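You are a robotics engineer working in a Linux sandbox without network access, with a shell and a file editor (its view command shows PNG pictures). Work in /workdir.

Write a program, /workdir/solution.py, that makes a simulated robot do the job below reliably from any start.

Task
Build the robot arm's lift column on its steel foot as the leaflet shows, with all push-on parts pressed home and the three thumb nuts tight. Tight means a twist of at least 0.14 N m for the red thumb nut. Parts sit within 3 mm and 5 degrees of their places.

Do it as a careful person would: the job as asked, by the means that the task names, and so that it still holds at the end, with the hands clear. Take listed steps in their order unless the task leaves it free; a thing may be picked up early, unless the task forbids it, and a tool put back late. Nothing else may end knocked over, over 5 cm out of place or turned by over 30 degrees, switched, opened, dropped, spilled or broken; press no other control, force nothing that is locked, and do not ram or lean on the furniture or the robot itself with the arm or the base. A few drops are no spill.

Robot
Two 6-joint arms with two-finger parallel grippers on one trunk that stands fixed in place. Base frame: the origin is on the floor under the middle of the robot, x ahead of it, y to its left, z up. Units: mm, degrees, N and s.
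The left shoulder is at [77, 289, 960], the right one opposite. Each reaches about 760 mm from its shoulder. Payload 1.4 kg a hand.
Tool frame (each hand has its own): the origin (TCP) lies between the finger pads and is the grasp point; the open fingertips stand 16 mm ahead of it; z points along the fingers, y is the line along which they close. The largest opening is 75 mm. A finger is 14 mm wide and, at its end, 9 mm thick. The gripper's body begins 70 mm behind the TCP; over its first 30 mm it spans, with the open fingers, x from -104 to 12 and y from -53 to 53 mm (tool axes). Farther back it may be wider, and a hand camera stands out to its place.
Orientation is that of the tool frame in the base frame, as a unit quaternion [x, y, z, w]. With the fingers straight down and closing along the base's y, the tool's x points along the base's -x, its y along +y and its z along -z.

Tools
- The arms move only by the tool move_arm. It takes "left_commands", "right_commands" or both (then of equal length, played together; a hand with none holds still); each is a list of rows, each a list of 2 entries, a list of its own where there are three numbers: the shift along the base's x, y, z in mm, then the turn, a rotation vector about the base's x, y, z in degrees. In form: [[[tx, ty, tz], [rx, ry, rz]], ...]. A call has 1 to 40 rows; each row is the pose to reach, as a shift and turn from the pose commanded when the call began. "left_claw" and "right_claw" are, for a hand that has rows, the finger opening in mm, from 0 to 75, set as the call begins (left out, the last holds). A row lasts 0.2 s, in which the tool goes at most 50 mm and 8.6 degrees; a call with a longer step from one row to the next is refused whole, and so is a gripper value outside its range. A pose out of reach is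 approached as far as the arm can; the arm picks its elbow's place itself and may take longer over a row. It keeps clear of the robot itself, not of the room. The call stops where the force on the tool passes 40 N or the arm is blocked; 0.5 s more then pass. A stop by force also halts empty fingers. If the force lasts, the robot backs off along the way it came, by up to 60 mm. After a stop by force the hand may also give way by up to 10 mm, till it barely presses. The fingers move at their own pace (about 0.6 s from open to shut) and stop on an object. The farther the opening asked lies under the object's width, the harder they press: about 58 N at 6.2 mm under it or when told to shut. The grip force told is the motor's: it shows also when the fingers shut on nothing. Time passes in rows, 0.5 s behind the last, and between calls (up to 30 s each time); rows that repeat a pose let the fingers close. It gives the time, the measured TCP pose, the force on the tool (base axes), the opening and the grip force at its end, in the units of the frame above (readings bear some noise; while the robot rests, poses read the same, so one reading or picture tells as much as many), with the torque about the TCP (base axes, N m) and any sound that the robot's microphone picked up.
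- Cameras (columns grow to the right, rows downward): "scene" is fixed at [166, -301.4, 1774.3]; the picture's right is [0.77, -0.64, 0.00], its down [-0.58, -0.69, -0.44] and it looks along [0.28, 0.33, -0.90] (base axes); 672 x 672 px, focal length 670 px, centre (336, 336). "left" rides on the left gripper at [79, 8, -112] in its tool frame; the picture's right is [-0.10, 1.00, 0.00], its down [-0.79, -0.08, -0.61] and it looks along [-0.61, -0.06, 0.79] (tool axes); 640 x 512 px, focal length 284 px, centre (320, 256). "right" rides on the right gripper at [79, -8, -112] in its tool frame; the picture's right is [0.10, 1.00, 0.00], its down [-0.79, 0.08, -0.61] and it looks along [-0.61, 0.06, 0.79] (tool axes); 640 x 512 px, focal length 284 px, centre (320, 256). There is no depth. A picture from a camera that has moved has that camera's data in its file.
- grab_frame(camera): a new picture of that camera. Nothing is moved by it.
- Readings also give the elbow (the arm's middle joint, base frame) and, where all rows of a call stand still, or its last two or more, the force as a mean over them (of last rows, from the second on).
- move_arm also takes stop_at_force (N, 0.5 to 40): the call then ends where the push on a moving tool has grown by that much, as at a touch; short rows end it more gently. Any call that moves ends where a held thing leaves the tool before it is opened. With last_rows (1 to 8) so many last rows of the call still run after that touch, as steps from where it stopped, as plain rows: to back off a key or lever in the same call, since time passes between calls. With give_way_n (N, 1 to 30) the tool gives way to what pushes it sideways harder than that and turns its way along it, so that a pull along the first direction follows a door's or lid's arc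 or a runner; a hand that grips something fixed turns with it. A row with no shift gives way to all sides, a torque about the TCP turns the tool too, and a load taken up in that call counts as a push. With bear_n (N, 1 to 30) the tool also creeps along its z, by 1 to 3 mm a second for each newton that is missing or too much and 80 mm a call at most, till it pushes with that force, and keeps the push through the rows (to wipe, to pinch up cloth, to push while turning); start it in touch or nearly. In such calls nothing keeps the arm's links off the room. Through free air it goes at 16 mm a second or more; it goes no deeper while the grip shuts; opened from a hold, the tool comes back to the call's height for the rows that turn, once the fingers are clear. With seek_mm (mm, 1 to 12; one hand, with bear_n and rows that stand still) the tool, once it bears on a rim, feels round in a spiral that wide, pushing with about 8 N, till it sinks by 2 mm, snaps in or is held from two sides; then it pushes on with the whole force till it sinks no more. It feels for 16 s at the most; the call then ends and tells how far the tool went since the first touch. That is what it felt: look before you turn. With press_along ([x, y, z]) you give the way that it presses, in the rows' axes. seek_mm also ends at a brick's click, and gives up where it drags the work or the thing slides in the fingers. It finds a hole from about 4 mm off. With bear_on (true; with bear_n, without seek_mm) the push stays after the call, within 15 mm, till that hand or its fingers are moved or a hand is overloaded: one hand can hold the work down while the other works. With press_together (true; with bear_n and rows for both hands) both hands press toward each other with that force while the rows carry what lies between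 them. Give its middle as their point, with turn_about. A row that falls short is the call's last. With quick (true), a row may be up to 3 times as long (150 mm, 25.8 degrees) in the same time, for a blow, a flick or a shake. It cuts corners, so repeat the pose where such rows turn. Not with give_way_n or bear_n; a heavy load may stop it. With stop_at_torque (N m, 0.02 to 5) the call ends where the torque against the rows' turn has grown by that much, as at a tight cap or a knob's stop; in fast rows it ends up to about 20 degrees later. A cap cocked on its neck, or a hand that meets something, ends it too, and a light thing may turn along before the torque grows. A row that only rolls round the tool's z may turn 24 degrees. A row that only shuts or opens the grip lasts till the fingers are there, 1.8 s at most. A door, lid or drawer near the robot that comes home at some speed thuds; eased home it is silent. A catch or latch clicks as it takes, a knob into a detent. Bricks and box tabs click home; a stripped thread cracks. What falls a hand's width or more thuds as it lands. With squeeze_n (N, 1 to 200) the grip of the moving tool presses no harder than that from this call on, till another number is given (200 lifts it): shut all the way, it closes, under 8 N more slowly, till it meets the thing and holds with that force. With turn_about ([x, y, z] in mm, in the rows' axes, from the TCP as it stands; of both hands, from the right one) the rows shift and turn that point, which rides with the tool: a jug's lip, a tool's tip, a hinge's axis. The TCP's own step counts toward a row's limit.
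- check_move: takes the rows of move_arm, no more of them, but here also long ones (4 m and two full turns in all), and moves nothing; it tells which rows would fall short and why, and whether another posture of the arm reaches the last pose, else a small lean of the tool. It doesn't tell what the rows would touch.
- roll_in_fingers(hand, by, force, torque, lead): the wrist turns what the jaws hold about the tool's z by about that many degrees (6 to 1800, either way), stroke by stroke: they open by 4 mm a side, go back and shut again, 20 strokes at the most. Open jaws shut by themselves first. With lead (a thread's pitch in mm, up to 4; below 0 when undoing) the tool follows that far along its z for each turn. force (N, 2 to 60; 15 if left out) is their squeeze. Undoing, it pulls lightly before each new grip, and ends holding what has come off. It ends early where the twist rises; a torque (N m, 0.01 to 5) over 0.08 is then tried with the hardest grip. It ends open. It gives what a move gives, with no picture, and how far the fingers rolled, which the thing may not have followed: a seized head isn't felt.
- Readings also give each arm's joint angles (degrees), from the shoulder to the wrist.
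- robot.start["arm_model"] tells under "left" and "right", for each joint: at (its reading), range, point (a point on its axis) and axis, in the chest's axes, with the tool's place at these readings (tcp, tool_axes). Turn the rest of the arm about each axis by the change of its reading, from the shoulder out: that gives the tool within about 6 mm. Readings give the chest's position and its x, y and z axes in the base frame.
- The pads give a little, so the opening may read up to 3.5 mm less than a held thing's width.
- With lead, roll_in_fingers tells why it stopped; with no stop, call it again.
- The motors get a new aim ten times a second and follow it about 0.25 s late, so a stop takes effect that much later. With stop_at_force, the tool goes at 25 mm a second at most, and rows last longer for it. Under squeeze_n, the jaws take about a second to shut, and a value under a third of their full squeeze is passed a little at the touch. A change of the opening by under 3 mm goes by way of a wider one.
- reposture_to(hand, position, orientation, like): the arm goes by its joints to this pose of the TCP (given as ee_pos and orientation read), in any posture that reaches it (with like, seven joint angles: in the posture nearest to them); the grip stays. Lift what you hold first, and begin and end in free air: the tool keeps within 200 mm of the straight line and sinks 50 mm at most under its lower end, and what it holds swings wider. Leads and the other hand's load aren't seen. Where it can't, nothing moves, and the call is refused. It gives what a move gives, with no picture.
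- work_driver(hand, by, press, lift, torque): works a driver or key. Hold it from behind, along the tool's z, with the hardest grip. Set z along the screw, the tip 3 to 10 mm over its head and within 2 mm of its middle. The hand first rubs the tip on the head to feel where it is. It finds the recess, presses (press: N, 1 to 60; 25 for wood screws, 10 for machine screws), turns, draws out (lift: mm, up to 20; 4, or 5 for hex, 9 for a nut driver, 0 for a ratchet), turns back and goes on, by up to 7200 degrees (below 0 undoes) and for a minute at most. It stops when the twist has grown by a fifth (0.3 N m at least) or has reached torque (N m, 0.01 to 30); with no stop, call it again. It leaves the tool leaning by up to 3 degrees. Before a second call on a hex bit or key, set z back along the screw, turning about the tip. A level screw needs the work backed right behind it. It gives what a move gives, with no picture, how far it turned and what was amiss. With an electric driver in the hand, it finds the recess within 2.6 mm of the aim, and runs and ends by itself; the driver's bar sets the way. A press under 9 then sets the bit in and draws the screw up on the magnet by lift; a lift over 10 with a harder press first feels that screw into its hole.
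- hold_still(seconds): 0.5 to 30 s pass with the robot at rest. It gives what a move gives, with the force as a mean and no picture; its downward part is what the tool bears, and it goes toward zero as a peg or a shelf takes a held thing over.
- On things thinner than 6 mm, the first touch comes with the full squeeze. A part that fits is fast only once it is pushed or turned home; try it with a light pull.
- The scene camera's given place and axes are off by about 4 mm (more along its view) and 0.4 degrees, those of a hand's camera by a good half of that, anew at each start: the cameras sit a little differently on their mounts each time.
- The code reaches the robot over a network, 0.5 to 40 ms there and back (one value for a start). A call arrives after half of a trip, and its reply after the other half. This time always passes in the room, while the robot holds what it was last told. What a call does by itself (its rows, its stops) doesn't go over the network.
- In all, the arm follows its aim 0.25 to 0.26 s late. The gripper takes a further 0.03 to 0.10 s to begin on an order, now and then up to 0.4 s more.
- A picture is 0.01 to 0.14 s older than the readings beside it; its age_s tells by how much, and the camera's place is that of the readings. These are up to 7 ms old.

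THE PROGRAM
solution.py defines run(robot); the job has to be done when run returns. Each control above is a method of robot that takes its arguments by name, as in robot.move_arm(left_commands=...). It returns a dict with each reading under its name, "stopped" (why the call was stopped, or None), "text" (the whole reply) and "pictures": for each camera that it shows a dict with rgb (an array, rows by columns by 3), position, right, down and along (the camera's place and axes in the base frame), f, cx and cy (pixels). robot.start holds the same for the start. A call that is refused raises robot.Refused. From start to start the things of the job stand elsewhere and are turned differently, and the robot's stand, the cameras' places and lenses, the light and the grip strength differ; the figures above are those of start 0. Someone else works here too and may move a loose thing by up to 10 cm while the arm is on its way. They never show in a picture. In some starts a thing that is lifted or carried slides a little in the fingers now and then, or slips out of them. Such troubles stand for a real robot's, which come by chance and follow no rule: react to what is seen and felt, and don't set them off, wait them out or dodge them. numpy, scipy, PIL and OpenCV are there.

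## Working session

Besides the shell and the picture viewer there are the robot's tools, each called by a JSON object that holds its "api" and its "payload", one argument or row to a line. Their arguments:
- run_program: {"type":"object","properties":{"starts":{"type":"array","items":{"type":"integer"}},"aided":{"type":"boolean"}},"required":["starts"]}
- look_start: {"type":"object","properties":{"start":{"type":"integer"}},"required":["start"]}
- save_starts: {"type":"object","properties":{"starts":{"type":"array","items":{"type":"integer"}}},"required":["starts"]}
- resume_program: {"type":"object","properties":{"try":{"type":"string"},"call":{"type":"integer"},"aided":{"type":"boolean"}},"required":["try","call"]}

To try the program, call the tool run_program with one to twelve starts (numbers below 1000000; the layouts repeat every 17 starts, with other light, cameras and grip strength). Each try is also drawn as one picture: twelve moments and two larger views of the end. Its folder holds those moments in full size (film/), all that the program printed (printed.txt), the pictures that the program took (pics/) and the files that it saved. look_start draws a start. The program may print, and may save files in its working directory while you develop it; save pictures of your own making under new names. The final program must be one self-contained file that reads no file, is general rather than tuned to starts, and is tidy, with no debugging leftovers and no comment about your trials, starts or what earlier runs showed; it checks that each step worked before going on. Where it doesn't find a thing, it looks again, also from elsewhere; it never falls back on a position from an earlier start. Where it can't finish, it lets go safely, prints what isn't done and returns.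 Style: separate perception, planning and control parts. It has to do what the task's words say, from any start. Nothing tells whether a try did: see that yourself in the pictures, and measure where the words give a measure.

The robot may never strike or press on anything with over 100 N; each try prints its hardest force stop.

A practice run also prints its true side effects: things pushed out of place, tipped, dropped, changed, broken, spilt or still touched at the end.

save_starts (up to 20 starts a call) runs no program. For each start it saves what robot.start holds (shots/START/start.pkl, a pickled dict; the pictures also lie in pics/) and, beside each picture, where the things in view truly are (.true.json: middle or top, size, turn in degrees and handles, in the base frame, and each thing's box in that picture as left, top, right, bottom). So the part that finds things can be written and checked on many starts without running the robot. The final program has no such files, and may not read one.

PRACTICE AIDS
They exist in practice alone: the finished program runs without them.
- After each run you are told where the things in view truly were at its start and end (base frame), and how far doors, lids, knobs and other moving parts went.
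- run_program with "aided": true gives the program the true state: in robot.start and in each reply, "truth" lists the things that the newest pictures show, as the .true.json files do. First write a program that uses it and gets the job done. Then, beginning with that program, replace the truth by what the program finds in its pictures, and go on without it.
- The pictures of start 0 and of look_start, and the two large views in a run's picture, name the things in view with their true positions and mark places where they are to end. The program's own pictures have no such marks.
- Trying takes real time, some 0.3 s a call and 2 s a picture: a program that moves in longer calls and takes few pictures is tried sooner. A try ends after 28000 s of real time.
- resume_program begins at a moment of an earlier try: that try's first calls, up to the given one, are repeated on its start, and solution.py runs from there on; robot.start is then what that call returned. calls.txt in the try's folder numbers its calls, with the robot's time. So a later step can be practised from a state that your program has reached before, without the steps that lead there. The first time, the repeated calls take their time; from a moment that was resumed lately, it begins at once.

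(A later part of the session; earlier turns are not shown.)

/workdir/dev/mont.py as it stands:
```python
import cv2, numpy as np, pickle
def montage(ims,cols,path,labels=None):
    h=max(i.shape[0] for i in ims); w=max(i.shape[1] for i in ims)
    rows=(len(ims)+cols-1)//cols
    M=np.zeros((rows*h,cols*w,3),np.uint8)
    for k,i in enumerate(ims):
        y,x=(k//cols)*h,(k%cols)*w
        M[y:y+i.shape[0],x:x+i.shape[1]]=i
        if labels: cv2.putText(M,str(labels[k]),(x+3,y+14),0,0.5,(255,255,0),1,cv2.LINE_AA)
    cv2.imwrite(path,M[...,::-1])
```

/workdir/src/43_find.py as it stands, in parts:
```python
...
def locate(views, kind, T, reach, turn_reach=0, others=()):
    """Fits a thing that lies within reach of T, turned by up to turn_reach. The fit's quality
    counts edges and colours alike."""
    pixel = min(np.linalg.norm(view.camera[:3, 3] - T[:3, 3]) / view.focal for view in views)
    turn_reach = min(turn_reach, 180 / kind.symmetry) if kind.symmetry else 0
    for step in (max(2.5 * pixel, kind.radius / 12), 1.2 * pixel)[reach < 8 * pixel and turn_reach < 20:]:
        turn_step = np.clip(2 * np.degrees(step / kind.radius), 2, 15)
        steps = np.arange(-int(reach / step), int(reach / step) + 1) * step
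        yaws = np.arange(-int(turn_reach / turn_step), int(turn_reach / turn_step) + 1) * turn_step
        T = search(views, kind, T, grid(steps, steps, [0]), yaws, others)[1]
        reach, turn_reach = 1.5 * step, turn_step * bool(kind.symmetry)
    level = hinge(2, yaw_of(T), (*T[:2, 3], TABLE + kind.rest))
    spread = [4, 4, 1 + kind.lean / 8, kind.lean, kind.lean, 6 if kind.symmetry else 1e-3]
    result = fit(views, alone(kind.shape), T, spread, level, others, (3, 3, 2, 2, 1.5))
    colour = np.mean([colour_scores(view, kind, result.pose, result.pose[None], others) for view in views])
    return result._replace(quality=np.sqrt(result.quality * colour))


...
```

```bash
cd /workdir; cat src/48_bench.py src/49_sight.py src/50_terrain.py src/55_grasps.py src/58_vantage.py
```

```text
class Bench:
    """What is known of the work place: the foot, what is built on it, and what lies around."""

    def __init__(self, foot):
        self.foot = foot
        self.built = alone(FOOT)
        self.loose = []
        self.fixtures = []
        self.trodden = apply(foot, grid((-85, 85), (-70, 80), [0]))

    def bodies(self, without=None):
        return ([(shape, self.foot @ local) for shape, local in self.built] + self.fixtures
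                + [(thing.kind.shape, thing.pose) for thing in self.loose if thing is not without])

    def terrain(self, without=None, points=np.zeros((0, 3))):
        return Terrain(self.bodies(without), points)

    def free_spots(self, thing):
        """Places for a thing that are clear of all else, and among places where things have lain."""
        radius = np.linalg.norm(thing.kind.shape.surface[:, :2], axis=1).max()
        spots = np.vstack([grid(np.arange(200, 640, 30), np.arange(-400, 440, 30), [TABLE]), [*thing.pose[:2, 3], TABLE]])
        rim = ConvexHull(np.vstack([self.trodden] + [other.pose[:3, 3] for other in self.loose])[:, :2]).equations
        spots = spots[(spots[:, :2] @ rim[:, :2].T + rim[:, 2]).max(1) < 1]
        disc = np.vstack([ring_points(r, 0.5, int(r) + 1) for r in np.arange(radius, 0, -8)])
        return spots[self.terrain(thing).room(spots[:, None] + disc, 0) >= 13]
def anchor(view, bench, place, others=()):
    """Corrects a view's pose by the column's edges, above all by those near a place of the foot's frame."""
    result = fit([view], bench.built, bench.foot, [2, 2, 2, 0.4, 0.4, 0.4], others=others, pivot=pose(place), near=70)
    if result.quality > 0.3:
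        view.set_tool(bench.foot @ inv(result.pose) @ view.tool)
    return result


def grip_frame(kind, hold):
    """A frame in a held part: on the line between the pads, upright, with y along that line."""
    return hinge(2, yaw_of(hold) + 180, apply(hold, [(0, 0, 10)])[0])


def fit_held(views, bench, kind, hold, part, spread=(2, 0.4, 1.5, 0.4, 2, 1)):
    """The pose of a held part that is expected at part."""
    spread = np.multiply(spread, [1, 1, 1, 1, 1, 1 if kind.symmetry else 1e-3])
    others = [(shape, T, 0.5) for shape, T in bench.bodies()]
    return fit(views, alone(kind.shape), part, spread, others=others, pivot=grip_frame(kind, hold))
# ======================================================================================
# Planning: free space and paths
# ======================================================================================

CELL = 2.0
MAP_CORNER, MAP_SIZE = np.array([-100, -800]), (520, 800)
MARGINS = np.array([0, 2, 4, 6, 9, 13, 18, 24])
PLATFORM = Shape([(65, y, 62, 0, 1010) for y in (-300, 300)], [box(-100, 152, -452, 452, 0, 880)])
ROOMY = 18


def cell_of(points):
    x, y = (((points[..., k] - MAP_CORNER[k]) / CELL + 0.5).astype(np.int32).clip(0, MAP_SIZE[k] - 1) for k in (0, 1))
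    return x * MAP_SIZE[1] + y


class Terrain:
    """Height maps of bodies, given as (shape, pose), and of further points, grown by each of the margins."""

    def __init__(self, bodies, points=np.zeros((0, 3))):
        height = np.full(MAP_SIZE, TABLE, np.float32)
        for shape, T in [(PLATFORM, np.eye(4)), *bodies]:
            for solid in shape.pieces:
                corners = apply(T, solid)
                outline = cv2.convexHull(np.round((corners[:, :2] - MAP_CORNER) / CELL * 8).astype(np.int32)[:, ::-1].copy())
                covered = cv2.fillConvexPoly(np.zeros(MAP_SIZE, np.uint8), outline, 1, shift=3) > 0
                height[covered] = np.maximum(height[covered], corners[:, 2].max())
        if len(points):
            tops = np.zeros(MAP_SIZE, np.float32)
            np.maximum.at(tops.ravel(), cell_of(points), points[:, 2].astype(np.float32))
            height = np.maximum(height, cv2.dilate(tops, np.ones((15, 15), np.uint8)))
        self.levels = []
        for margin in MARGINS:
            r = int(np.ceil(margin / CELL))
            near = np.hypot(*np.mgrid[-r:r + 1, -r:r + 1]) <= margin / CELL + 0.3
            self.levels.append(cv2.dilate(height, near.astype(np.uint8)).ravel())

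    def room(self, points, overhead):
        """For each set of points (n, p, 3), the greatest margin that they keep (-1: they collide).
        overhead is the share of the margin that each point must also keep upward."""
        cells, z = cell_of(points), points[..., 2]
        overhead = np.broadcast_to(overhead, z.shape)
        room = np.full(len(points), MARGINS[-1])
        owner = np.broadcast_to(np.arange(len(points))[:, None], z.shape)
        for level, margin, less in zip(self.levels[::-1], MARGINS[::-1], [*MARGINS[-2::-1], -1]):
            hit = z - overhead * margin < level[cells]
            cells, z, overhead, owner = cells[hit], z[hit], overhead[hit], owner[hit]
            room[owner] = less
        return room


def arm_room(terrain, side, q, opening, load=None, at_work=False):
    """The margin that an arm keeps at each of the postures q, with load (points, tool frame) in
    its hand. At work, the finger tips may come right down to what lies under them."""
    q = np.reshape(q, (-1, 6))
    hand = hand_points(side, round(opening))[::1 if at_work else 3]
    load = np.zeros((0, 3)) if load is None else load
    overhead = np.ones(len(hand) + len(load) + len(WRIST_POINTS) + len(FOREARM_POINTS))
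    if at_work:
        overhead[:len(hand) + len(load)] = np.r_[np.clip(-hand[:, 2] / 60, 0, 0.7), np.zeros(len(load))]
    return np.concatenate([terrain.room(arm_points(side, batch, np.vstack([hand, load])), overhead)
                           for batch in np.array_split(q, len(q) // 40 + 1)])


JOINT_TRAVEL = np.array([9.0, 9, 7, 4.5, 3.5, 2.5])


def joint_line(a, b, step=14.0):
    n = int(np.linalg.norm((b - a) * JOINT_TRAVEL) / step) + 1
    return a + np.arange(1, n + 1)[:, None] / n * (b - a)


def find_path(terrain, side, start, goal, opening, load=None):
    """Postures that lead from start to goal through free air, or None."""
    ends = np.array([start, goal])
    end_room = arm_room(terrain, side, ends, opening, load)

    def free(q):
        away = np.linalg.norm((q[:, None] - ends) * JOINT_TRAVEL, axis=2)
        needed = np.minimum((end_room * 0.6 + 0.12 * (away - 30).clip(0)).min(1), ROOMY)
        return arm_room(terrain, side, q, opening, load) >= needed

    def joined(a, b):
        way = joint_line(a, b)
        return free(way[len(way) // 2::6]).all() and free(way).all()

    if joined(start, goal):
        return joint_line(start, goal)
    chance = np.random.default_rng(0)
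    trees = [[[start]], [[goal]]]
    for attempt in range(60):
        around = ends[0] + chance.uniform(0, 1, (12, 1)) ** 2 * (ends[1] - ends[0]) if attempt % 2 else \
            ends[1] + chance.uniform(0, 1, (12, 1)) ** 2 * (ends[0] - ends[1])
        places = forward(side, around + chance.normal(0, 4 + attempt / 2, (12, 6)))
        vias, slack = inverse(side, raised(places, chance.uniform(0, 200, 12)))
        vias = vias[slack > 0]
        for via in vias[free(vias)] if len(vias) else ():
            routes = []
            for tree in trees:
                nearest = sorted(tree, key=lambda route: np.linalg.norm((route[-1] - via) * JOINT_TRAVEL))[:2]
                route = next((route + [via] for route in [tree[0], *nearest][:len(tree)] if joined(route[-1], via)), None)
                if route:
                    tree.append(route)
                    routes.append(route)
            if len(routes) == 2:
                route = routes[0] + routes[1][-2::-1]
                return np.vstack([joint_line(a, b) for a, b in zip(route, route[1:])])
    return None


def way_out(terrain, arm, T, opening, load=None):
    """Postures on a straight line from the tool pose T out to where there is room to travel."""
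    start = arm.solve(T[None])[0]
    if arm_room(terrain, arm.side, start, opening, load)[0] >= ROOMY:
        return start
    side = np.cross([0, 0, 1], T[:3, 1])
    best = (-np.inf, start)
    for back, across, up in ((0, 0, 1), (0.4, 0, 1), (1, 0, 1), (1, 0, 0.3), (-0.5, 0, 1), (-1, 0, 0.4),
                             (0.4, 0.5, 1), (0.4, -0.5, 1), (1, 0.5, 0.5), (1, -0.5, 0.5)):
        direction = back * side + across * T[:3, 1] + [0, 0, up]
        lengths = np.arange(0, 200, 7.0)
        q, slack = arm.solve(pose(lengths[:, None] * direction / np.linalg.norm(direction)) @ T)
        q = q[:max(1, np.argmax(np.r_[slack, -1] < 0.5))]
        open_air = arm_room(terrain, arm.side, q, opening, load)
        q = q[:np.argmax(open_air.clip(None, ROOMY)) + 1]
        room = arm_room(terrain, arm.side, q, opening, load, at_work=True)
        squeezed = (room[0] - room).clip(0)[room < 9].sum() + 30 * (room[1:] < 0).sum()
        merit = min(open_air.max(), ROOMY) - 1.5 * squeezed - 0.15 * len(q) - 0.5 * (room < 6).sum()
        if merit > best[0]:
            best = (merit, q)
        if up == 1 and merit > ROOMY - 2.5:
            break
    return best[1]
# ======================================================================================
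# Planning: grasps
# ======================================================================================

TILTS = (-26, -21, -15, -10, -5, 0, 8, 16, 24, 32, 39, 45, 51, 56)
LIFT = 32.0
HOVER = 12.0
PICK_SPARE, RELEASE_SPARE = 18.0, 9.0
BEST_MERIT, RELAY_COST = 17.0, 5.0


# hold: the tool's pose in the part's frame; pick_turn: the turn of that frame that makes it so on
# the table; goal: the part's pose where it is let go; drop: how far that is above its seat.
Plan = namedtuple("Plan", "merit arm grip tilt hold pick_turn goal drop")


def hold_pose(grip, heading, tilt):
    """The tool's pose in a part's frame, for a grip."""
    T = tool_at((0, 0, 0), heading, tilt)
    pad, *tips = apply(T, [(0, 0, 10), (-6.4, 0, 16), (5.6, 0, 16)])
    return pose(np.subtract(grip.point, [*pad[:2], min(tip[2] for tip in tips)])) @ T


def pick_opening(grip):
    return min(grip.width + PICK_SPARE, OPEN)


def turns_of(kind):
    """The turns about its axis that leave a part looking the same."""
    return np.arange(0, 360, 360 / (kind.symmetry or 30))


def rate(terrain, arm, tools, rises, opening):
    """How good each tool pose is for working there and at these heights above it (below 0: not at all)."""
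    q, slack = arm.solve(raised(tools[:, None], np.asarray(rises, float)))
    slack, merit = slack.min(1), np.full(len(tools), -99.0)
    for k in np.flatnonzero(slack > 2):
        room = arm_room(terrain, arm.side, q[k, 0], opening, at_work=True)[0]
        if room >= 2:
            room = min(room, arm_room(terrain, arm.side, q[k, 1:], opening, at_work=True).min())
        if room >= 2:
            merit[k] = 20 - 30 / min(room, 13) - 16 / min(slack[k], 16) - 0.012 * np.abs(q[k, 0, 4:]).sum()
    return merit


def holds_of(kind):
    for grip in kind.grips:
        for heading, tilt in product(grip.headings or (0,), TILTS):
            yield grip, tilt, hold_pose(grip, heading, tilt)


def best_pick(terrain, arm, thing, grip, hold):
    """The best way to take a thing with a given hold: its merit and the turn of the thing's frame."""
    turns = turns_of(thing.kind)
    merit = rate(terrain, arm, thing.pose @ hinge(2, turns) @ hold, (0, 15, LIFT + 8), pick_opening(grip))
    return merit.max(), turns[merit.argmax()]


def best_place(terrain, arm, kind, seat, grip, hold):
    """The best way to bring a part to its seat with a given hold: its merit, the part's pose
    there, and how far above that it has to be let go."""
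    seats = seat @ hinge(2, turns_of(kind))
    top = kind.entry + HOVER + 3
    best = (-99, seat, 0)
    for drop in kind.drops:
        rises = np.linspace(drop, top, int((top - drop) / 25) + 2)
        merit = rate(terrain, arm, seats @ hold, rises, grip.width + RELEASE_SPARE) - 0.06 * drop
        if merit.max() > best[0]:
            best = (merit.max(), seats[merit.argmax()], drop)
        if merit.max() > 12:
            break
    return best


def plan_transfer(bench, arms, things, seat):
    """The best plan that brings one of these like things to the seat, or to a place on the table
    from where a second plan can. Returns the plan, the thing and whether it leads to the seat."""
    kind, terrain = things[0].kind, bench.terrain()
    places = []
    for arm, (grip, tilt, hold) in product(arms, holds_of(kind)):
        merit, goal, drop = best_place(terrain, arm, kind, seat, grip, hold)
        if merit > 0:
            places.append(Plan(merit - 0.05 * abs(tilt - 5), arm, grip, tilt, hold, 0, goal, drop))
    places.sort(key=lambda plan: -plan.merit)
    best = (Plan(0, *[None] * 7), None, True)
    for thing in things:
        terrain = bench.terrain(without=thing)
        for plan in places:
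            if plan.merit + BEST_MERIT <= best[0].merit:
                break
            merit, pick_turn = best_pick(terrain, plan.arm, thing, plan.grip, plan.hold)
            if merit > 0 and plan.merit + merit > best[0].merit:
                best = (plan._replace(merit=plan.merit + merit, pick_turn=pick_turn), thing, True)
    for thing in things:
        if places and best[0].merit < places[0].merit + BEST_MERIT - RELAY_COST * (1 + 3 * thing.relays):
            relay = plan_relay(bench, arms, thing, places)
            if relay and relay.merit > best[0].merit:
                best = (relay, thing, False)
    return best


def plan_relay(bench, arms, thing, places):
    """A plan that sets a thing down where one of the plans in places can take it, or None."""
    kind, terrain = thing.kind, bench.terrain(without=thing)
    spots = bench.free_spots(thing)
    lying = (pose(spots)[:, None] @ hinge(2, np.arange(0, 360, 20))).reshape(-1, 4, 4)
    way = np.linalg.norm(lying[:, :2, 3] - thing.pose[:2, 3], axis=1)
    picks = []
    for arm, (grip, tilt, hold) in product(arms, holds_of(kind)):
        merit, pick_turn = best_pick(terrain, arm, thing, grip, hold)
        if merit > 0:
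            picks.append(Plan(merit - 0.05 * abs(tilt - 5), arm, grip, tilt, hold, pick_turn, None, 0))
    picks.sort(key=lambda plan: -plan.merit)
    turns, best = hinge(2, turns_of(kind)), None
    for second in places[:8]:
        slack = second.arm.solve(raised((lying @ second.hold)[:, None], np.array([0, LIFT + 8])))[1].min(1)
        near = [k for k in np.argsort(way - 25 * slack.clip(None, 14))[:150] if slack[k] > 6]
        ratings = rate(terrain, second.arm, lying[near] @ second.hold, (0, 15, LIFT + 8), pick_opening(second.grip))
        for k in np.argsort(-ratings.round(), kind="stable")[:10]:
            for first in picks[:25] if ratings[k] > 8 else ():
                bound = second.merit + min(ratings[k], first.merit) - RELAY_COST
                if best and bound <= best.merit + 0.5:
                    break
                goals = lying[near[k]] @ turns
                merit = rate(terrain, first.arm, goals @ first.hold, (0, 15, LIFT + 8), pick_opening(first.grip))
                total = min(bound, second.merit + merit.max() - RELAY_COST)
                if merit.max() > 0 and (not best or total > best.merit):
                    best = first._replace(merit=total, goal=goals[merit.argmax()])
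    return best
# ======================================================================================
# Planning: where to look from
# ======================================================================================

def viewpoint(arm, target, azimuth, elevation, distance, above=12, aside=0):
    """Tool poses whose camera looks at target along azimuth and elevation (downward), and has it
    about so many degrees above and aside of the picture's middle."""
    T = tool_at((0, 0, 0), azimuth + aside, 52 - elevation + above)
    sight = (hinge(2, azimuth) @ hinge(1, elevation))[..., :3, 0]
    return pose(target - np.asarray(distance)[..., None] * sight - T[..., :3, :3] @ arm.mount()[:3, 3], T[..., :3, :3])


def vantage(terrain, arm, kind, part, blockers, weights):
    """The tool pose from which an arm's camera best tells where a part is, or None. weights is
    what is known of the part's place without it (3 x 3, base frame)."""
    target = apply(part, [(0, 0, min(kind.height / 2, 12))])[0]
    options = grid(np.arange(-160, 161, 20), (18, 32, 48), (190, 240, 300), (0, 20), (-24, 0, 24))
    tools = viewpoint(arm, target, *options.T)
    q, slack = arm.solve(tools)
    options, tools, q = options[slack > 5], tools[slack > 5], q[slack > 5]
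    roomy = arm_room(terrain, arm.side, q, OPEN) >= ROOMY if len(q) else []
    best, tried = (np.inf, None), set()
    for option, T in sorted(zip(options[roomy].tolist(), tools[roomy]), key=lambda pair: (pair[0][2], abs(pair[0][4]))):
        if tuple(option[:2]) in tried:
            continue
        tried.add(tuple(option[:2]))
        view = View(arm.robot.start["pictures"][arm.name], T @ arm.mount(), [(hand_shape(OPEN), T, 3)])
        points, _, normals = view.outline(alone(kind.shape), part, blockers)
        pull = view.leverage(part, points, normals)[:, :3] @ part[:3, :3].T
        doubt = np.trace(np.linalg.inv(pull.T @ pull * 20 / (len(pull) + 40) + weights))
        if doubt < best[0] and len(pull) > 12:
            best = (doubt, T)
    return best[1]
```

```bash
cd /workdir; cat src/70_arm.py src/75_hands.py dev/devkit.py dev/t11.py dev/load6.py dev/build.py
```

```text
# ======================================================================================
# Control: the arms
# ======================================================================================

class Trouble(Exception):
    """A step didn't go as planned; it may be tried again."""


class Arm:
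    """One arm. The robot reads and takes poses as its motors have them; this class converts
    between those and true poses by the calibrated errors."""

    def __init__(self, robot, name):
        self.robot, self.name, self.side = robot, name, SIDES[name]
        self.errors = np.zeros(len(ARM_ERROR_SPREAD))
        self.reply = robot.start
        self.aim = self.read_pose
        self.play = 0
        self.load = None
        picture = robot.start["pictures"][name]
        self.read_mounts = [inv(self.read_pose) @ camera_pose(picture)]
        self.seen_mount = fit_mount(picture, self.read_mounts[0], round(self.opening))[0]

    def reading(self, what):
        return np.array(self.reply[f"{self.name}_{what}"])

    @property
    def read_pose(self):
        return pose(self.reading("ee_pos"), Rotation.from_quat(self.reading("orientation")).as_matrix())

    @property
    def opening(self):
        return float(self.reading("grip_width"))

    @property
    def pose(self):
        return self.true_pose(inverse(self.side, self.read_pose)[0], self.play, self.errors)

    @property
    def posture(self):
        return inverse(self.side, self.pose)[0]

    @property
    def cargo(self):
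        """Points all over what the hand holds, tool frame."""
        return None if self.load is None else apply(self.load[1], self.load[0].surface)

    def mount(self, errors=None):
        return nudge(self.seen_mount, (self.errors if errors is None else errors)[..., 12:])

    def base_error(self, errors):
        base = pose(shoulder(self.side))
        return nudge(base, errors[..., 6:12]) @ inv(base)

    def true_pose(self, motors, play, errors):
        links = motors + errors[..., :6] + sag(self.side, motors) - [BASE_PLAY * play, 0, 0, 0, 0, 0]
        return self.base_error(errors) @ forward(self.side, links)

    def motors_for(self, T):
        links, slack = inverse(self.side, inv(self.base_error(self.errors)) @ T)
        motors = links - self.errors[:6] - sag(self.side, links)
        return motors, np.minimum(slack + 5, inverse(self.side, forward(self.side, motors))[1])

    def solve(self, T):
        """The postures for true poses, as the planner sees them, and the slack left at each."""
        q, slack = inverse(self.side, T)
        return q, np.minimum(slack + 1.5, self.motors_for(T)[1])

    def take(self, reply):
        """Notes the reply to a call. Tells why the call was cut short, if it was."""
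        self.reply = reply
        short = [str(value) for key, value in reply.items() if "out of reach" in key]
        if reply["stopped"] or short:
            self.aim = self.read_pose
            return reply["stopped"] or short[0]
        return None

    def send(self, aims, claw=None, **options):
        """Runs through poses as the motors have them."""
        if claw is not None:
            options[f"{self.name}_claw"] = float(np.clip(claw, 0, OPEN))
        while len(aims):
            turns = turn_vector(aims[:40, :3, :3] @ self.aim[:3, :3].T)
            n = max(1, np.argmax(np.r_[np.linalg.norm(turns, axis=1), 180] > 165))
            rows = np.stack([aims[:n, :3, 3] - self.aim[:3, 3], turns[:n]], 1)
            self.aim, aims = aims[n - 1], aims[n:]
            cut = self.take(self.robot.move_arm(**{f"{self.name}_commands": rows.round(3).tolist()}, **options))
            if cut:
                return cut
        return None

    def run(self, poses, pace=35.0, keep_lag=False, **options):
        """Follows true poses at up to pace mm a row, easing in and out. With keep_lag, the
        present distance between aim and reading is taken to last."""
        here, aim = inverse(self.side, self.read_pose)[0], inverse(self.side, self.aim)[0]
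        motors = self.motors_for(poses)[0]
        held = here[0] - BASE_PLAY * self.play
        for row in motors:
            if abs(row[0] - held) > 0.03:
                self.play, held = np.sign(row[0] - held), row[0]
            row[0] += BASE_PLAY * self.play
        motors = np.vstack([aim, motors + keep_lag * (aim - here)])
        poses = forward(self.side, motors)
        shifts = np.linalg.norm(np.diff(poses[:, :3, 3], axis=0), axis=1)
        turns = np.linalg.norm(turn_vector(poses[1:, :3, :3] @ np.swapaxes(poses[:-1, :3, :3], 1, 2)), axis=1)
        rows = np.r_[0, np.cumsum(np.maximum(shifts, 5 * turns) / pace + 1e-6)]
        n = int(rows[-1]) + 1
        marks = (np.arange(1, n + 1) if n < 3 else np.r_[np.arange(0.5, n), n]) / n * rows[-1]
        return self.send(forward(self.side, np.stack([np.interp(marks, rows, q) for q in motors.T], 1)), **options)

    def slide(self, T, pace=12.0, keep_lag=True, **options):
        """Goes straight to the true pose T."""
        return self.run(line(self.pose, T), pace, keep_lag, **options)

    def settle(self, T, within=0.5, tries=2):
        """Makes up for what the soft joints fell short of T."""
        for _ in range(tries):
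            error = gap(self.pose, T)
            if np.linalg.norm(error[:3]) < within and np.linalg.norm(error[3:]) < 0.5:
                break
            self.slide(T, 6)

    def relax(self):
        """In free air, notes where the aim really is: a stop may have left it beside the reading."""
        if np.linalg.norm(self.read_pose[:3, 3] - self.aim[:3, 3]) > 4:
            self.aim = self.read_pose

    def jaws(self, opening, **options):
        self.send(self.aim[None], opening, **options)

    def look(self):
        picture = self.robot.grab_frame(camera=self.name)["pictures"][self.name]
        view = View(picture, camera_pose(picture))
        view.arm, view.opening, view.play, view.read_camera = self, round(self.opening), self.play, view.camera
        if len(self.read_mounts) < 8:
            self.read_mounts.append(inv(self.read_pose) @ view.camera)
        return self.place_view(view)

    def place_view(self, view):
        """Sets a view's pose by the present calibration."""
        first = self.read_mounts[0]
        read_mount = nudge(first, np.mean([gap(first, other) for other in self.read_mounts], 0))
        view.joints = inverse(self.side, view.read_camera @ inv(read_mount))[0]
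        view.set_tool(self.true_pose(view.joints, view.play, self.errors))
        return view
class Hands:
    """Both arms at the bench: moves that keep clear of what is on it, and of each other."""

    def __init__(self, robot, arms, bench):
        self.robot, self.arms, self.bench = robot, arms, bench

    def partner(self, arm):
        return self.arms[arm is self.arms[0]]

    def terrain(self, arm, without=None):
        other = self.partner(arm)
        hand = hand_points(other.side, round(other.opening))[::3]
        hand = hand if other.load is None else np.vstack([hand, other.cargo])
        return self.bench.terrain(without, arm_points(other.side, other.posture, hand))

    def travel(self, arm, T, opening=None):
        """Takes the tool to T, and sets the opening on the way."""
        arm.relax()
        terrain, first = self.terrain(arm), arm.opening
        last = first if opening is None else opening
        out = way_out(terrain, arm, arm.pose, first, arm.cargo)
        back = way_out(terrain, arm, T, last, arm.cargo)[::-1]
        between = find_path(terrain, arm.side, out[-1], back[0], max(first, last), arm.cargo)
        if between is None:
            raise Trouble("no free way")
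        legs = [(out, 18), (between, 38), (back, 16)]
        for part, claw in [(legs, None)] if opening is None else [(legs[:1], None), (legs[1:], opening)]:
            postures = np.vstack([leg for leg, _ in part])
            if len(postures) > 1:
                pace = np.concatenate([np.full(len(leg), pace) for leg, pace in part])
                cut = arm.run(forward(arm.side, postures), pace, claw=claw)
                if cut:
                    raise Trouble(f"the {arm.name} arm was stopped: {cut}")

    def park(self, arm):
        T = tool_at((270, 470 * arm.side, 1020), 39 * arm.side, 10)
        if np.linalg.norm(arm.pose[:3, 3] - T[:3, 3]) > 30:
            self.travel(arm, T, None if arm.load else OPEN)

    def observe(self, arm, kind, part, weights):
        """Brings the other arm to where it best sees a part; returns that arm, or None."""
        other = self.partner(arm)
        blockers = [(shape, T, 0.5) for shape, T in self.bench.bodies()]
        blockers.append((hand_shape(round(arm.opening), arm.side), arm.pose, 1.0))
        T = vantage(self.terrain(other), other, kind, part, blockers, weights)
        if T is None:
            return None
        self.travel(other, T)
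        return other
import sys, pickle, time, traceback, json
np.set_printoptions(precision=2,suppress=True,linewidth=190)
LEAF=Shape(prisms=[box(t*0.5,200,-215,215,0,t*0.866+12) for t in range(0,300,12)])
class Spy:
    def __init__(s,robot):
        s.robot=robot; s.start=robot.start; s.Refused=robot.Refused; s.n=0; s.clock=0; s.truth=robot.start.get('truth',[]); s.calls=[]
    def __getattr__(s,name):
        def call(**kw):
            s.n+=1; r=getattr(s.robot,name)(**kw); s.clock=r.get('clock',s.clock); s.last=r; s.truth=r.get('truth',s.truth)
            return r
        return call
def truth_pose(t,oy=0): return hinge(2,t.get('yaw',0),(*t['centre'][:2],TABLE))@pose([0,oy,0])
def azimuth(side,p): return np.degrees(np.arctan2(p[1]-300*side,p[0]-60))
def draw(view,items,scale=3,crop=None,color=(255,0,255)):
    x0,y0,x1,y1=crop or (0,0,view.rgb.shape[1],view.rgb.shape[0])
    im=cv2.resize(view.rgb[y0:y1,x0:x1],None,fx=scale,fy=scale,interpolation=cv2.INTER_CUBIC)
    for i,(sh,T) in enumerate(items):
        _,uv,_=view.outline(alone(sh),T,[(a,b,0) for a,b in items[:i]+items[i+1:]])
        for u in uv: cv2.circle(im,(int(round(((u[0]-x0+.5)*scale-.5)*8)),int(round(((u[1]-y0+.5)*scale-.5)*8))),5,color if i==0 else (0,255,255),-1,cv2.LINE_AA,3)
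    return im
def around(view,p,half):
    u=np.round(view.project(np.array([p],float))[0]).astype(int); h,w=view.rgb.shape[:2]
    x=int(np.clip(u[0]-half,0,w-2*half)); y=int(np.clip(u[1]-half,0,h-2*half)); return (x,y,x+2*half,y+2*half)
NAMES={'stepper motor':(MOTOR,3.5),'orange carriage':(CARRIAGE,-7),'white top plate':(PLATE,-29),'blue micro servo':(SERVO,0),'limit switch module':(SWITCH,0),'red-sealed ball bearing':(BEARING,0),
 'black bump stop':(STOP,0),'blue shaft coupler':(COUPLER,0),'yellow pinion':(PINION,0),'flanged rod bearing':(BUSH,0),'threaded spindle':(SPINDLE,0),'purple hand wheel':(WHEEL,0),'red thumb nut':(NUT,0)}
KINDS={k.name:k for k in ORDER}
def truth_add(b,truth):
    for t in truth:
        if t['name'] in NAMES:
            k,oy=NAMES[t['name']]; T=raised(truth_pose(t,oy),4*(k is SPINDLE))
            if t['foot_top_z'][0]<750 and np.linalg.norm(T[:2,3]-b.foot[:2,3])>70 and not any(x.kind is k and np.linalg.norm(x.pose[:2,3]-T[:2,3])<10 for x in b.loose): b.loose.append(Thing(k,T))
def truth_bench(truth):
    tr={t['name']:t for t in truth}; b=Bench(truth_pose(tr['column foot'],-5)); sp=tr['threaded spindle']['centre']
    b.fixtures=[(LEAF,pose([sp[0]+66,sp[1]+60,TABLE])),(CUP,pose([sp[0],sp[1],TABLE])),(Shape(prisms=[box(0,900,-790,sp[1]-400,0,235)]),pose([0,0,TABLE]))]
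    truth_add(b,truth); return b
import io
class Pk(pickle.Pickler):
    def persistent_id(s,o):
        if isinstance(o,Spy): return ('robot',)
        if isinstance(o,type) and o.__module__==Spy.__module__: return ('class',o.__name__)
        if isinstance(o,Kind): return ('kind',o.name)
        if isinstance(o,Shape):
            for k in ORDER:
                if k.shape is o: return ('shape',k.name)
            if o is FOOT: return ('foot',)
def save_state(path,obj):
    with open(path,'wb') as f: Pk(f).dump(obj)
def load_state(path,robot=None):
    class U(pickle.Unpickler):
        def persistent_load(s,p): return globals()[p[1]] if p[0]=='class' else robot if p[0]=='robot' else FOOT if p[0]=='foot' else KINDS[p[1]] if p[0]=='kind' else KINDS[p[1]].shape
    return U(open(path,'rb')).load()
def freeze(v):
    return dict(rgb=v.rgb,f=v.focal,centre=v.centre,camera=v.camera,tool=v.tool,opening=v.opening,side=v.arm.side)
def thaw(d):
    v=View(dict(rgb=d['rgb'],f=d['f'],cx=d['centre'][0]+.5,cy=d['centre'][1]+.5),d['camera'],[(hand_shape(d['opening']),d['tool'],1.2)]); v.tool=d['tool']; v.side=d['side']; v.opening=d['opening']; return v
def truth_setup(robot):
    arms=[Arm(robot,h) for h in SIDES]; b=truth_bench(robot.start['truth']); H=Hands(robot,arms,b); S=[]
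    H.park(arms[1])
    for a in arms:
        az=azimuth(a.side,b.foot[:3,3]); ter=H.terrain(a); n=0
        for dh,el,dist,above,aside in ((0,55,300,12,0),(40,45,280,12,-15),(75,55,300,0,0),(20,25,260,12,10),(-20,25,260,5,-10),(-75,55,300,0,0),(-40,45,280,12,15),(0,75,300,20,0),(0,40,230,0,25)):
            T=viewpoint(a,b.foot[:3,3]+[0,0,90],az+dh,el,dist,above,aside); q,sl=a.solve(T)
            if sl<3 or arm_room(ter,a.side,q,75)[0]<24: continue
            H.travel(a,T); v=a.look(); truth_add(b,robot.truth)
            f=fit([v],alone(FOOT),swing_search(v,alone(FOOT),b.foot,6),[30,30,30,10,10,10],reaches=(8,6,6,4,4,3,3,2,2,1.5))
            print(a.name,dh,el,round(f.quality,2),f.edges,gap(b.foot,f.pose))
            if f.quality>0.5: S.append((v,inv(v.camera)@f.pose,f.information))
        H.park(a)
    f2,res=calibrate(arms,S,b.foot); print('foot',gap(b.foot,f2)); print(res)
    for a in arms: print(a.errors)
    for t in b.loose: t.pose=f2@inv(b.foot)@t.pose
    b.foot=f2; b.trodden=np.vstack([b.trodden]+[t.pose[:3,3] for t in b.loose])
    return H
from load6 import *
for s in map(int,sys.argv[1:]):
    arms,b,V=load(s); rng=np.random.default_rng(s)
    V=sorted(V,key=lambda v:-v.camera[2,3])[:len(V)//2]; V=[V[k] for k in rng.permutation(len(V))[:14]]
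    t0=time.time(); T=detect(V,{k:len(k.seats) for k in ORDER},[(FOOT,b.foot)]); print('start',s,len(T),round(time.time()-t0,1),'s')
    out=[]
    for t in T:
        d=[(np.linalg.norm(x.pose[:2,3]-t.pose[:2,3]),wrap(yaw_of(x.pose)-yaw_of(t.pose),360/max(t.kind.symmetry,1))*bool(t.kind.symmetry)) for x in b.loose if x.kind is t.kind]
        d=min(d) if d else (-1,0)
        out.append(f'{t.kind.name[:6]} {t.quality:.2f} {d[0]:.1f}/{d[1]:.0f}')
    print('  ','; '.join(out))
    rest=[f for f in detect.finds if all(np.linalg.norm(f[2][:2,3]-t.pose[:2,3])>8 or t.kind is not f[1] for t in T)]
    print('   false:','; '.join(f'{f[1].name[:6]} {f[0]:.2f} {f[2][:2,3].round()}' for f in sorted(rest,key=lambda f:-f[0])[:6]))
    print('   missed:',[(x.kind.name,x.pose[:2,3].round().tolist()) for x in b.loose if not any(t.kind is x.kind and np.linalg.norm(x.pose[:2,3]-t.pose[:2,3])<8 for t in T)])
from lib import *
import os
exec(open('devkit.py').read())
def forget(v):
    for k in ('smooth','edge_maps','colours'): v.__dict__.pop(k,None)
def load(s,run='006',cal=True):
    D=pickle.load(open(f'../runs/{run}_start{s}/log.pkl','rb')); L=D['log']
    R=type('R',(),{'start':D['start']}); arms=[Arm(R,h) for h in SIDES]; V=[]
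    b=truth_bench(D['start']['truth'])
    for l in L: truth_add(b,l['truth'])
    for a in arms:
        M=[l for l in L if l['hand']==a.name]
        a.read_mounts+=[inv(l['read'])@camera_pose(l['pic']) for l in M[:7]]
        for l in M:
            v=View(l['pic'],None); v.arm=a; v.opening=75; v.read_camera=camera_pose(l['pic']); v.play=np.sign(l['path'][-1,0]-l['path'][-2,0]); a.place_view(v); v.log=l; V.append(v)
    f=f'../tmp/err6_{s}.pkl'
    if cal and not os.path.exists(f):
        S=[]
        for v in V[::2]:
            r=fit([v],alone(FOOT),swing_search(v,alone(FOOT),b.foot,6),[30,30,30,10,10,10],reaches=(8,6,6,4,4,3,3,2,2,1.5)); forget(v)
            if r.quality>0.5: S.append((v,inv(v.camera)@r.pose,r.information))
        f2,res=calibrate(arms,S,b.foot); pickle.dump(([a.errors for a in arms],f2),open(f,'wb')); print(s,len(S),gap(b.foot,f2),res.mean())
    if cal:
        E,f2=pickle.load(open(f,'rb')); b.gauge=f2@inv(b.foot); b.foot=f2
        for t in b.loose: t.pose=b.gauge@t.pose
        b.fixtures=[(sh,b.gauge@T) for sh,T in b.fixtures]
        for a,e in zip(arms,E): a.errors=e
        for v in V: v.arm.place_view(v)
    return arms,b,V
if __name__=='__main__':
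    S={}
    for s in (0,5,9,11,3,2):
        arms,b,V=load(s); others=[(sh,T,1) for sh,T in b.bodies()]
        for v in V[::3]:
            hsv=cv2.cvtColor(v.smooth/255,cv2.COLOR_RGB2HSV)
            for t in b.loose:
                for c,p in t.kind.spots.items():
                    P=apply(t.pose,p); P=P[v.shows(P,[o for o in others if o[0] is not t.kind.shape])]
                    if len(P): S.setdefault((t.kind.name,c),{}).setdefault((s,v.arm.name),[]).append(v.lookup(hsv,v.project(P)))
            for n,P in (('plate',apply(b.foot,grid((-75,75),(-60,-40,70),[7]))),('mat',apply(b.foot,grid((-100,100),(-60,-40,70),[0])))):
                P=P[v.shows(P,others[1:])]
                if len(P): S.setdefault((n,''),{}).setdefault((s,v.arm.name),[]).append(v.lookup(hsv,v.project(P)))
            forget(v)
    for k,d in S.items():
        A=[np.vstack(x) for x in d.values()]; A=[np.c_[(a[:,0]+40)%360-40,a[:,1:]*100] for a in A]; M=np.array([np.median(a,0) for a in A]); a=np.vstack(A)
        print(f'{k[0][:10]:10s} {k[1]:7s}',' | '.join(f'{n} {M[:,i].min():.0f}..{M[:,i].max():.0f} ({np.percentile(a[:,i],15):.0f},{np.percentile(a[:,i],85):.0f})' for i,n in enumerate('HSV')))
import glob,sys
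def source(pattern='/workdir/src/[0-9]*.py'):
    return '\n\n'.join(open(f).read().rstrip('\n')+'\n' for f in sorted(glob.glob(pattern)))
if __name__=='__main__':
    open('/workdir/dev/lib.py','w').write(source())
    if len(sys.argv)>1:
        extra='' if sys.argv[1]=='final' else ''.join('\n\n'+open(f'/workdir/dev/{n}.py').read() for n in sys.argv[1:])
        open('/workdir/solution.py','w').write(source()+extra)
```

```bash
cd /workdir; cat dev/exp3.py dev/lg.py dev/kv.py; ls dev runs shots tmp | head -150
```

```text
def keep(tag,views,items):
    global KEPT
    KEPT+=1
    pickle.dump(dict(tag=tag,views=[freeze(v) for v in views],items=[(n,T) for n,T in items]),open(f'k{KEPT:03d}_{tag}.pkl','wb'))
KEPT=0
def tell(arm,tag=''):
    print(f'   {tag} call {arm.robot.n} t{arm.robot.clock:.0f} pos',arm.pose[:3,3],'lag',arm.read_pose[:3,3]-arm.aim[:3,3],'F',arm.reading('contact_force'),'T',arm.reading('wrist_torque'),'w',arm.opening,arm.reply['stopped'] or '',[v for k,v in arm.reply.items() if 'sound' in k or 'heard' in k])
def pick(H,plan,thing):
    arm,kind=plan.arm,thing.kind; b=H.bench; H.park(H.partner(arm))
    part=thing.pose@hinge(2,plan.pick_turn)
    H.travel(arm,raised(part@plan.hold,LIFT),min(plan.grip.width+PICK_SPARE,OPEN))
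    v=arm.look(); f=fit([v],alone(kind.shape),part,[2,2,1.5,.3,.3,2 if kind.symmetry else .001],others=[(s,T,.5) for s,T in b.bodies(thing)],reaches=(7,5,4,3,2,2,1.5))
    print(' pick fit',round(f.quality,2),f.edges,gap(part,f.pose)); keep('pick',[v],[(kind.name,f.pose)])
    tr=[raised(truth_pose(t,NAMES[t['name']][1]),4*(kind is SPINDLE)) for t in H.robot.truth if t['name'] in NAMES and NAMES[t['name']][0] is kind and t['foot_top_z'][0]<750]
    tr=[T for T in tr if all(np.linalg.norm(T[:2,3]-o.pose[:2,3])>12 for o in b.loose if o is not thing)]
    if tr and np.linalg.norm(tr[0][:2,3]-thing.pose[:2,3])>9: print(' MOVED'); thing.pose=tr[0]; return None
    T=f.pose@plan.hold
    arm.run(np.array([raised(T,LIFT*.7),raised(T,4),T]),10,stop_at_force=15); arm.settle(T); tell(arm,'down')
    hold=inv(f.pose)@arm.pose
    arm.jaws(0); tell(arm,'shut')
    b.loose.remove(thing); arm.load=(kind.shape,inv(hold))
    arm.slide(raised(arm.pose,LIFT),12,False); tell(arm,'lifted')
    return hold
def measure(H,arm,other,kind,hold,place,tag):
    b=H.bench; part=arm.pose@arm.load[1]; views=[]
    for a in [arm]+[other]*bool(other):
        v=a.look(); t0=v.tool
        if a is other: v.blockers.append((hand_shape(round(arm.opening),arm.side),views[0].tool,1.5))
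        f=anchor(v,b,place,[(kind.shape,part,1.5)]); print('  anchor',a.name,round(f.quality,2),f.edges,v.tool[:3,3]-t0[:3,3]); views.append(v)
        if a is arm: part=v.tool@arm.load[1]
    f1=fit_held(views[:1],b,kind,hold,part); f=fit_held(views,b,kind,hold,part)
    print('  held',round(f1.quality,2),f1.edges,gap(part,f1.pose),'both',round(f.quality,2),f.edges,gap(part,f.pose))
    arm.load=(kind.shape,inv(views[0].tool)@f.pose); keep(tag,views,[(kind.name,f.pose)])
    return f.pose,views
def aim_for(arm,kind,seen,goal):
    if not kind.symmetry: goal=goal@hinge(2,yaw_of(inv(goal)@seen))
    return goal@inv(seen)@arm.pose
def truth_of(H,kind):
    out=[]
    for t in H.robot.truth:
        if t['name'] in NAMES and NAMES[t['name']][0] is kind and np.linalg.norm(np.array(t['centre'][:2])-H.bench.foot[:2,3])<80:
            out.append((apply(inv(H.bench.foot),[truth_pose(t,NAMES[t['name']][1])[:3,3]])[0][:2].round(1).tolist(),[z-TABLE for z in t['foot_top_z']],t['yaw'],t['tilt']))
    return out
def place(H,plan,kind,hold,seat):
    arm,b=plan.arm,H.bench; goal=plan.goal
    H.travel(arm,raised(goal@hold,kind.entry+HOVER))
    sight=arm.pose[:3,3]-(arm.pose@arm.mount())[:3,3]; sight/=np.linalg.norm(sight)
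    other=H.observe(arm,kind,raised(goal,kind.entry+4),np.eye(3)*30-29*np.outer(sight,sight))
    focus=np.add(seat,[0,0,kind.entry])
    for h in (4,3):
        seen,views=measure(H,arm,other,kind,hold,focus,'hover'); print('  off',gap(b.foot@pose(seat),seen))
        T=aim_for(arm,kind,seen,raised(goal,kind.entry+h)); arm.slide(T,6); arm.settle(T,.4); tell(arm,'aligned')
    T=raised(T,-kind.entry-3); F0=arm.reading('contact_force'); z=kind.entry+3
    while z>plan.drop-25*(plan.drop==0):
        z=max(z-(3 if z<12+plan.drop or z>kind.entry-6 else 15),plan.drop-25*(plan.drop==0))
        arm.slide(raised(T,z),6,False); tell(arm,f'z{z:.0f} at {arm.pose[2,3]-T[2,3]:.1f}')
        if abs(arm.reading('contact_force')[2]-F0[2])>24 or arm.reply['stopped']: break
    seen,views=measure(H,arm,other,kind,hold,seat,'down'); print('  off',gap(b.foot@pose(seat),seen),'truth',truth_of(H,kind))
    arm.slide(raised(T,max(z,arm.pose[2,3]-T[2,3]+0.5)),6,False); tell(arm,'eased')
    arm.jaws(plan.grip.width+RELEASE_SPARE); arm.load=None; tell(arm,'open')
    arm.slide(raised(arm.pose,min(25,kind.entry+HOVER-plan.drop)),10,False); tell(arm,'up')
    views=[a.look() for a in [arm]+[other]*bool(other)]
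    for v in views: anchor(v,b,seat,[(kind.shape,goal,1.5)])
    keep('done',views,[(kind.name,goal)]); print('  truth',truth_of(H,kind))
    b.built.append((kind.shape,inv(b.foot)@goal))
    if other: H.park(other)
STEPS=[(k,s) for k in ORDER for s in k.seats]
def run(robot):
    sys.stdout=open('log.txt','w',buffering=1); robot=Spy(robot)
    cfg=json.load(open('/workdir/dev/cfg.json'))
    if cfg.get('state'):
        H,robot.n=load_state(cfg['state'],robot)
        for a in H.arms: a.reply=robot.start if 'left_ee_pos' in robot.start else a.reply
    else: H=truth_setup(robot)
    for i in cfg['steps']:
        kind,seat=STEPS[i]; save_state(f'state{i}.pkl',(H,robot.n)); print('==',i,kind.name,seat,'call',robot.n,'t',robot.clock)
        try:
            for attempt in range(5):
                things=[t for t in H.bench.loose if t.kind is kind]
                plan,thing,direct=plan_transfer(H.bench,H.arms,things,H.bench.foot@pose(seat))
                if not thing: print('NO PLAN'); return
                print(' plan',direct,plan.arm.name,'merit',round(plan.merit),'tilt',plan.tilt,'grip',plan.grip.width,'drop',plan.drop,'heading',round(wrap(yaw_of(plan.goal@plan.hold)-180)))
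                hold=pick(H,plan,thing)
                if hold is None: continue
                if direct: place(H,plan,kind,hold,seat); break
                arm=plan.arm; T=plan.goal@hold; H.travel(arm,raised(T,LIFT)); arm.slide(raised(T,4),12,False); arm.slide(raised(T,-6),2,False,stop_at_force=7); tell(arm,'set down')
                thing.pose=arm.pose@inv(hold); thing.pose=hinge(2,yaw_of(thing.pose),(*thing.pose[:2,3],TABLE)); thing.relays+=1
                arm.jaws(pick_opening(plan.grip)); arm.load=None; arm.slide(raised(arm.pose,LIFT),12,False); H.bench.loose.append(thing)
        except Exception: traceback.print_exc(file=sys.stdout); break
    else: save_state(f'state{i+1}.pkl',(H,robot.n)); print('== end call',robot.n)
import sys,re
on=False; zs=[]
lo,hi=(int(sys.argv[2]),int(sys.argv[3])) if len(sys.argv)>2 else (0,99)
def flush():
    if zs: print(' Z:',' '.join(zs)); zs.clear()
for l in open(f'/workdir/runs/{sys.argv[1]}/log.txt'):
    l=re.sub(r' +',' ',l.rstrip()).replace('[ ','[').replace(' ]',']').replace(' []','')
    m=re.match(r'== (\d+)',l)
    if m: on=lo<=int(m[1])<=hi
    if not on: continue
    m=re.match(r' z(-?\d+) at (\S+) .* F \[(\S+) (\S+) (\S+)\] T .* w \S+(.*)',l)
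    if m: zs.append(f"{m[1]}>{m[2]}({float(m[3]):.0f},{float(m[4]):.0f},{float(m[5]):.0f}){m[6].strip()[:30]}"); continue
    flush()
    if re.match(r' (anchor|lifted|eased|open|up|down)',l) and not re.search(r' w \S+ \S',l): continue
    print(re.sub(r' T \[[^]]*\]| t\d+ pos \[[^]]*\]','',l)[:170])
from lib import *
from mont import montage
import glob
exec(open('devkit.py').read())
def kept(run,n):
    d=pickle.load(open(glob.glob(f'../runs/{run}/k{n:03d}_*.pkl')[0],'rb')); return [thaw(v) for v in d['views']],[(KINDS[a].shape,T) for a,T in d['items']]
if __name__=='__main__':
    run=sys.argv[1]; half=int(sys.argv[2]); scale=float(sys.argv[3]); over=sys.argv[4]=='o'; ims=[]; lab=[]
    for n in sys.argv[5:]:
        V,items=kept(run,int(n.split(':')[0]))
        for j,v in enumerate(V):
            if ':' in n and j!=int(n.split(':')[1]): continue
            crop=around(v,apply(items[0][1],[(0,0,10)])[0],half) if half else None
            ims.append(draw(v,items if over else [],scale,crop)); lab.append(f'{n}/{j}')
    montage(ims,min(len(ims),max(1,int(1500//ims[0].shape[1]))),'../tmp/a.png',lab)
dev:
__pycache__
armfit.py
base0.py
build.py
cal2.py
calib.py
cfg.json
devkit.py
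dims.py
eng.py
exp1.py
exp2.py
exp3.py
exp4.py
fing.py
fing2.py
footfit.py
footposes.pkl
gripm.py
init_foot.py
kin0.py
kin1.py
kv.py
lg.py
lib.py
load6.py
mont.py
parts0.py
parts1.py
show_leaf.py
t0.py
t1.py
t10.py
t11.py
t2.py
t3.py
t4.py
t5.py
t6.py
t7.py
t8.py
t9.py

runs:
002_start0
003_start1
003_start13
003_start4
004_start15
004_start3
005_start0
005_start4
006_start0
006_start11
006_start2
006_start3
006_start5
006_start9
007_start10
007_start5
008_start10
008_start5
009_start10
010_start10
011_start0
011_start10
011_start5

shots:
0
1
10
11
12
13
14
15
16
2
3
4
5
6
7
8
9

tmp:
a.png
a.txt
b.png
c.png
cal_003_1.pkl
cal_003_13.pkl
cal_003_4.pkl
err6_0.pkl
err6_11.pkl
err6_2.pkl
err6_3.pkl
err6_5.pkl
err6_9.pkl
l.png
o1.txt
o2.txt
sight6.pkl
```

```bash
cd /workdir; sed -i 's/\[reach < 8 \* pixel and turn_reach < 20:\]/[int(reach < 8 * pixel and turn_reach < 20):]/' src/43_find.py; cd dev; python build.py; time python t11.py 0 5 11 3
```

```text
start 0 19 33.2 s
   thumb  0.83 -1.0/0; bump s 0.78 0.5/-0; carria 0.75 3.0/-1; shaft  0.75 0.9/-0; bump s 0.74 0.6/0; top pl 0.73 2.8/-1; bump s 0.72 220.7/0; pinion 0.70 6.8/0; thumb  0.65 -1.0/0; hand w 0.63 -1.0/0; servo 0.63 4.7/-0; thumb  0.62 -1.0/0; limit  0.61 1.5/1; spindl 0.60 1.5/-0; rod be 0.60 0.5/-0; ball b 0.59 177.0/0; rod be 0.58 1.7/-0; steppe 0.57 2.5/0; rod be 0.45 3.1/0
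   false: bump s 0.65 [ 556. -289.]; ball b 0.60 [ 573. -202.]; ball b 0.58 [457. 133.]; thumb  0.56 [ 716. -296.]; ball b 0.54 [ 389. -289.]; ball b 0.48 [ 532. -186.]
   missed: [('ball bearing', [572.0, -202.0]), ('bump stop', [555.0, -289.0])]
start 5 18 30.0 s
   bump s 0.80 4.0/-0; pinion 0.78 6.4/0; top pl 0.75 1.6/-1; thumb  0.74 -1.0/0; bump s 0.73 3.8/0; carria 0.73 1.3/-0; servo 0.69 1.5/1; thumb  0.68 -1.0/0; rod be 0.66 2.0/0; bump s 0.66 1.5/0; hand w 0.65 -1.0/0; thumb  0.62 -1.0/0; spindl 0.58 2.2/-0; steppe 0.55 2.8/-1; limit  0.55 2.1/-0; rod be 0.53 11.2/-0; rod be 0.50 181.2/0; ball b 0.46 165.4/-0
   false: bump s 0.65 [ 322. -457.]; ball b 0.59 [ 468. -194.]; ball b 0.57 [487. -29.]; thumb  0.52 [ 414. -352.]; ball b 0.50 [ 538. -146.]; top pl 0.50 [ 833. -409.]
   missed: [('ball bearing', [467.0, -196.0]), ('rod bearing', [548.0, -345.0]), ('rod bearing', [464.0, -345.0]), ('shaft coupler', [296.0, -241.0])]
start 11 18 19.9 s
   top pl 0.86 2.8/0; bump s 0.86 1.1/0; pinion 0.86 1.3/-0; carria 0.83 3.1/-0; bump s 0.82 0.3/0; thumb  0.81 -1.0/0; spindl 0.80 0.8/-0; thumb  0.80 -1.0/0; thumb  0.75 -1.0/0; steppe 0.75 0.9/1; shaft  0.75 1.4/-0; hand w 0.72 2.4/0; bump s 0.69 4.3/0; rod be 0.68 0.4/0; limit  0.66 2.2/1; rod be 0.65 2.6/-0; servo 0.63 1.6/-6; ball b 0.57 687.5/-0
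   false: thumb  0.62 [ 314. -156.]; ball b 0.60 [213. -55.]; shaft  0.59 [ 661. -196.]; ball b 0.57 [303. -97.]; ball b 0.57 [412. 518.]; ball b 0.57 [423. -85.]
   missed: [('ball bearing', [315.0, -156.0]), ('rod bearing', [212.0, 97.0])]
start 3 16 32.8 s
   hand w 0.81 4.1/0; spindl 0.81 0.5/-0; bump s 0.80 0.3/0; bump s 0.79 3.0/-0; top pl 0.78 0.6/-0; shaft  0.77 2.9/-0; servo 0.72 6.0/2; steppe 0.72 1.9/-180; thumb  0.71 -1.0/0; thumb  0.68 -1.0/0; ball b 0.65 4.0/0; rod be 0.64 0.8/0; carria 0.56 0.5/-0; bump s 0.56 61.3/-0; thumb  0.49 -1.0/0; pinion 0.46 0.5/0
   false: thumb  0.63 [ 434. -189.]; ball b 0.62 [ 471. -268.]; shaft  0.61 [ 420. -302.]; servo 0.60 [ 255. -172.]; ball b 0.51 [ 181. -145.]; bump s 0.51 [ 194. -278.]
   missed: [('bump stop', [357.0, -320.0]), ('rod bearing', [192.0, -275.0]), ('rod bearing', [249.0, -260.0]), ('limit switch', [173.0, -225.0])]
real	1m58.900s
user	1m59.868s
sys	0m1.056s
```

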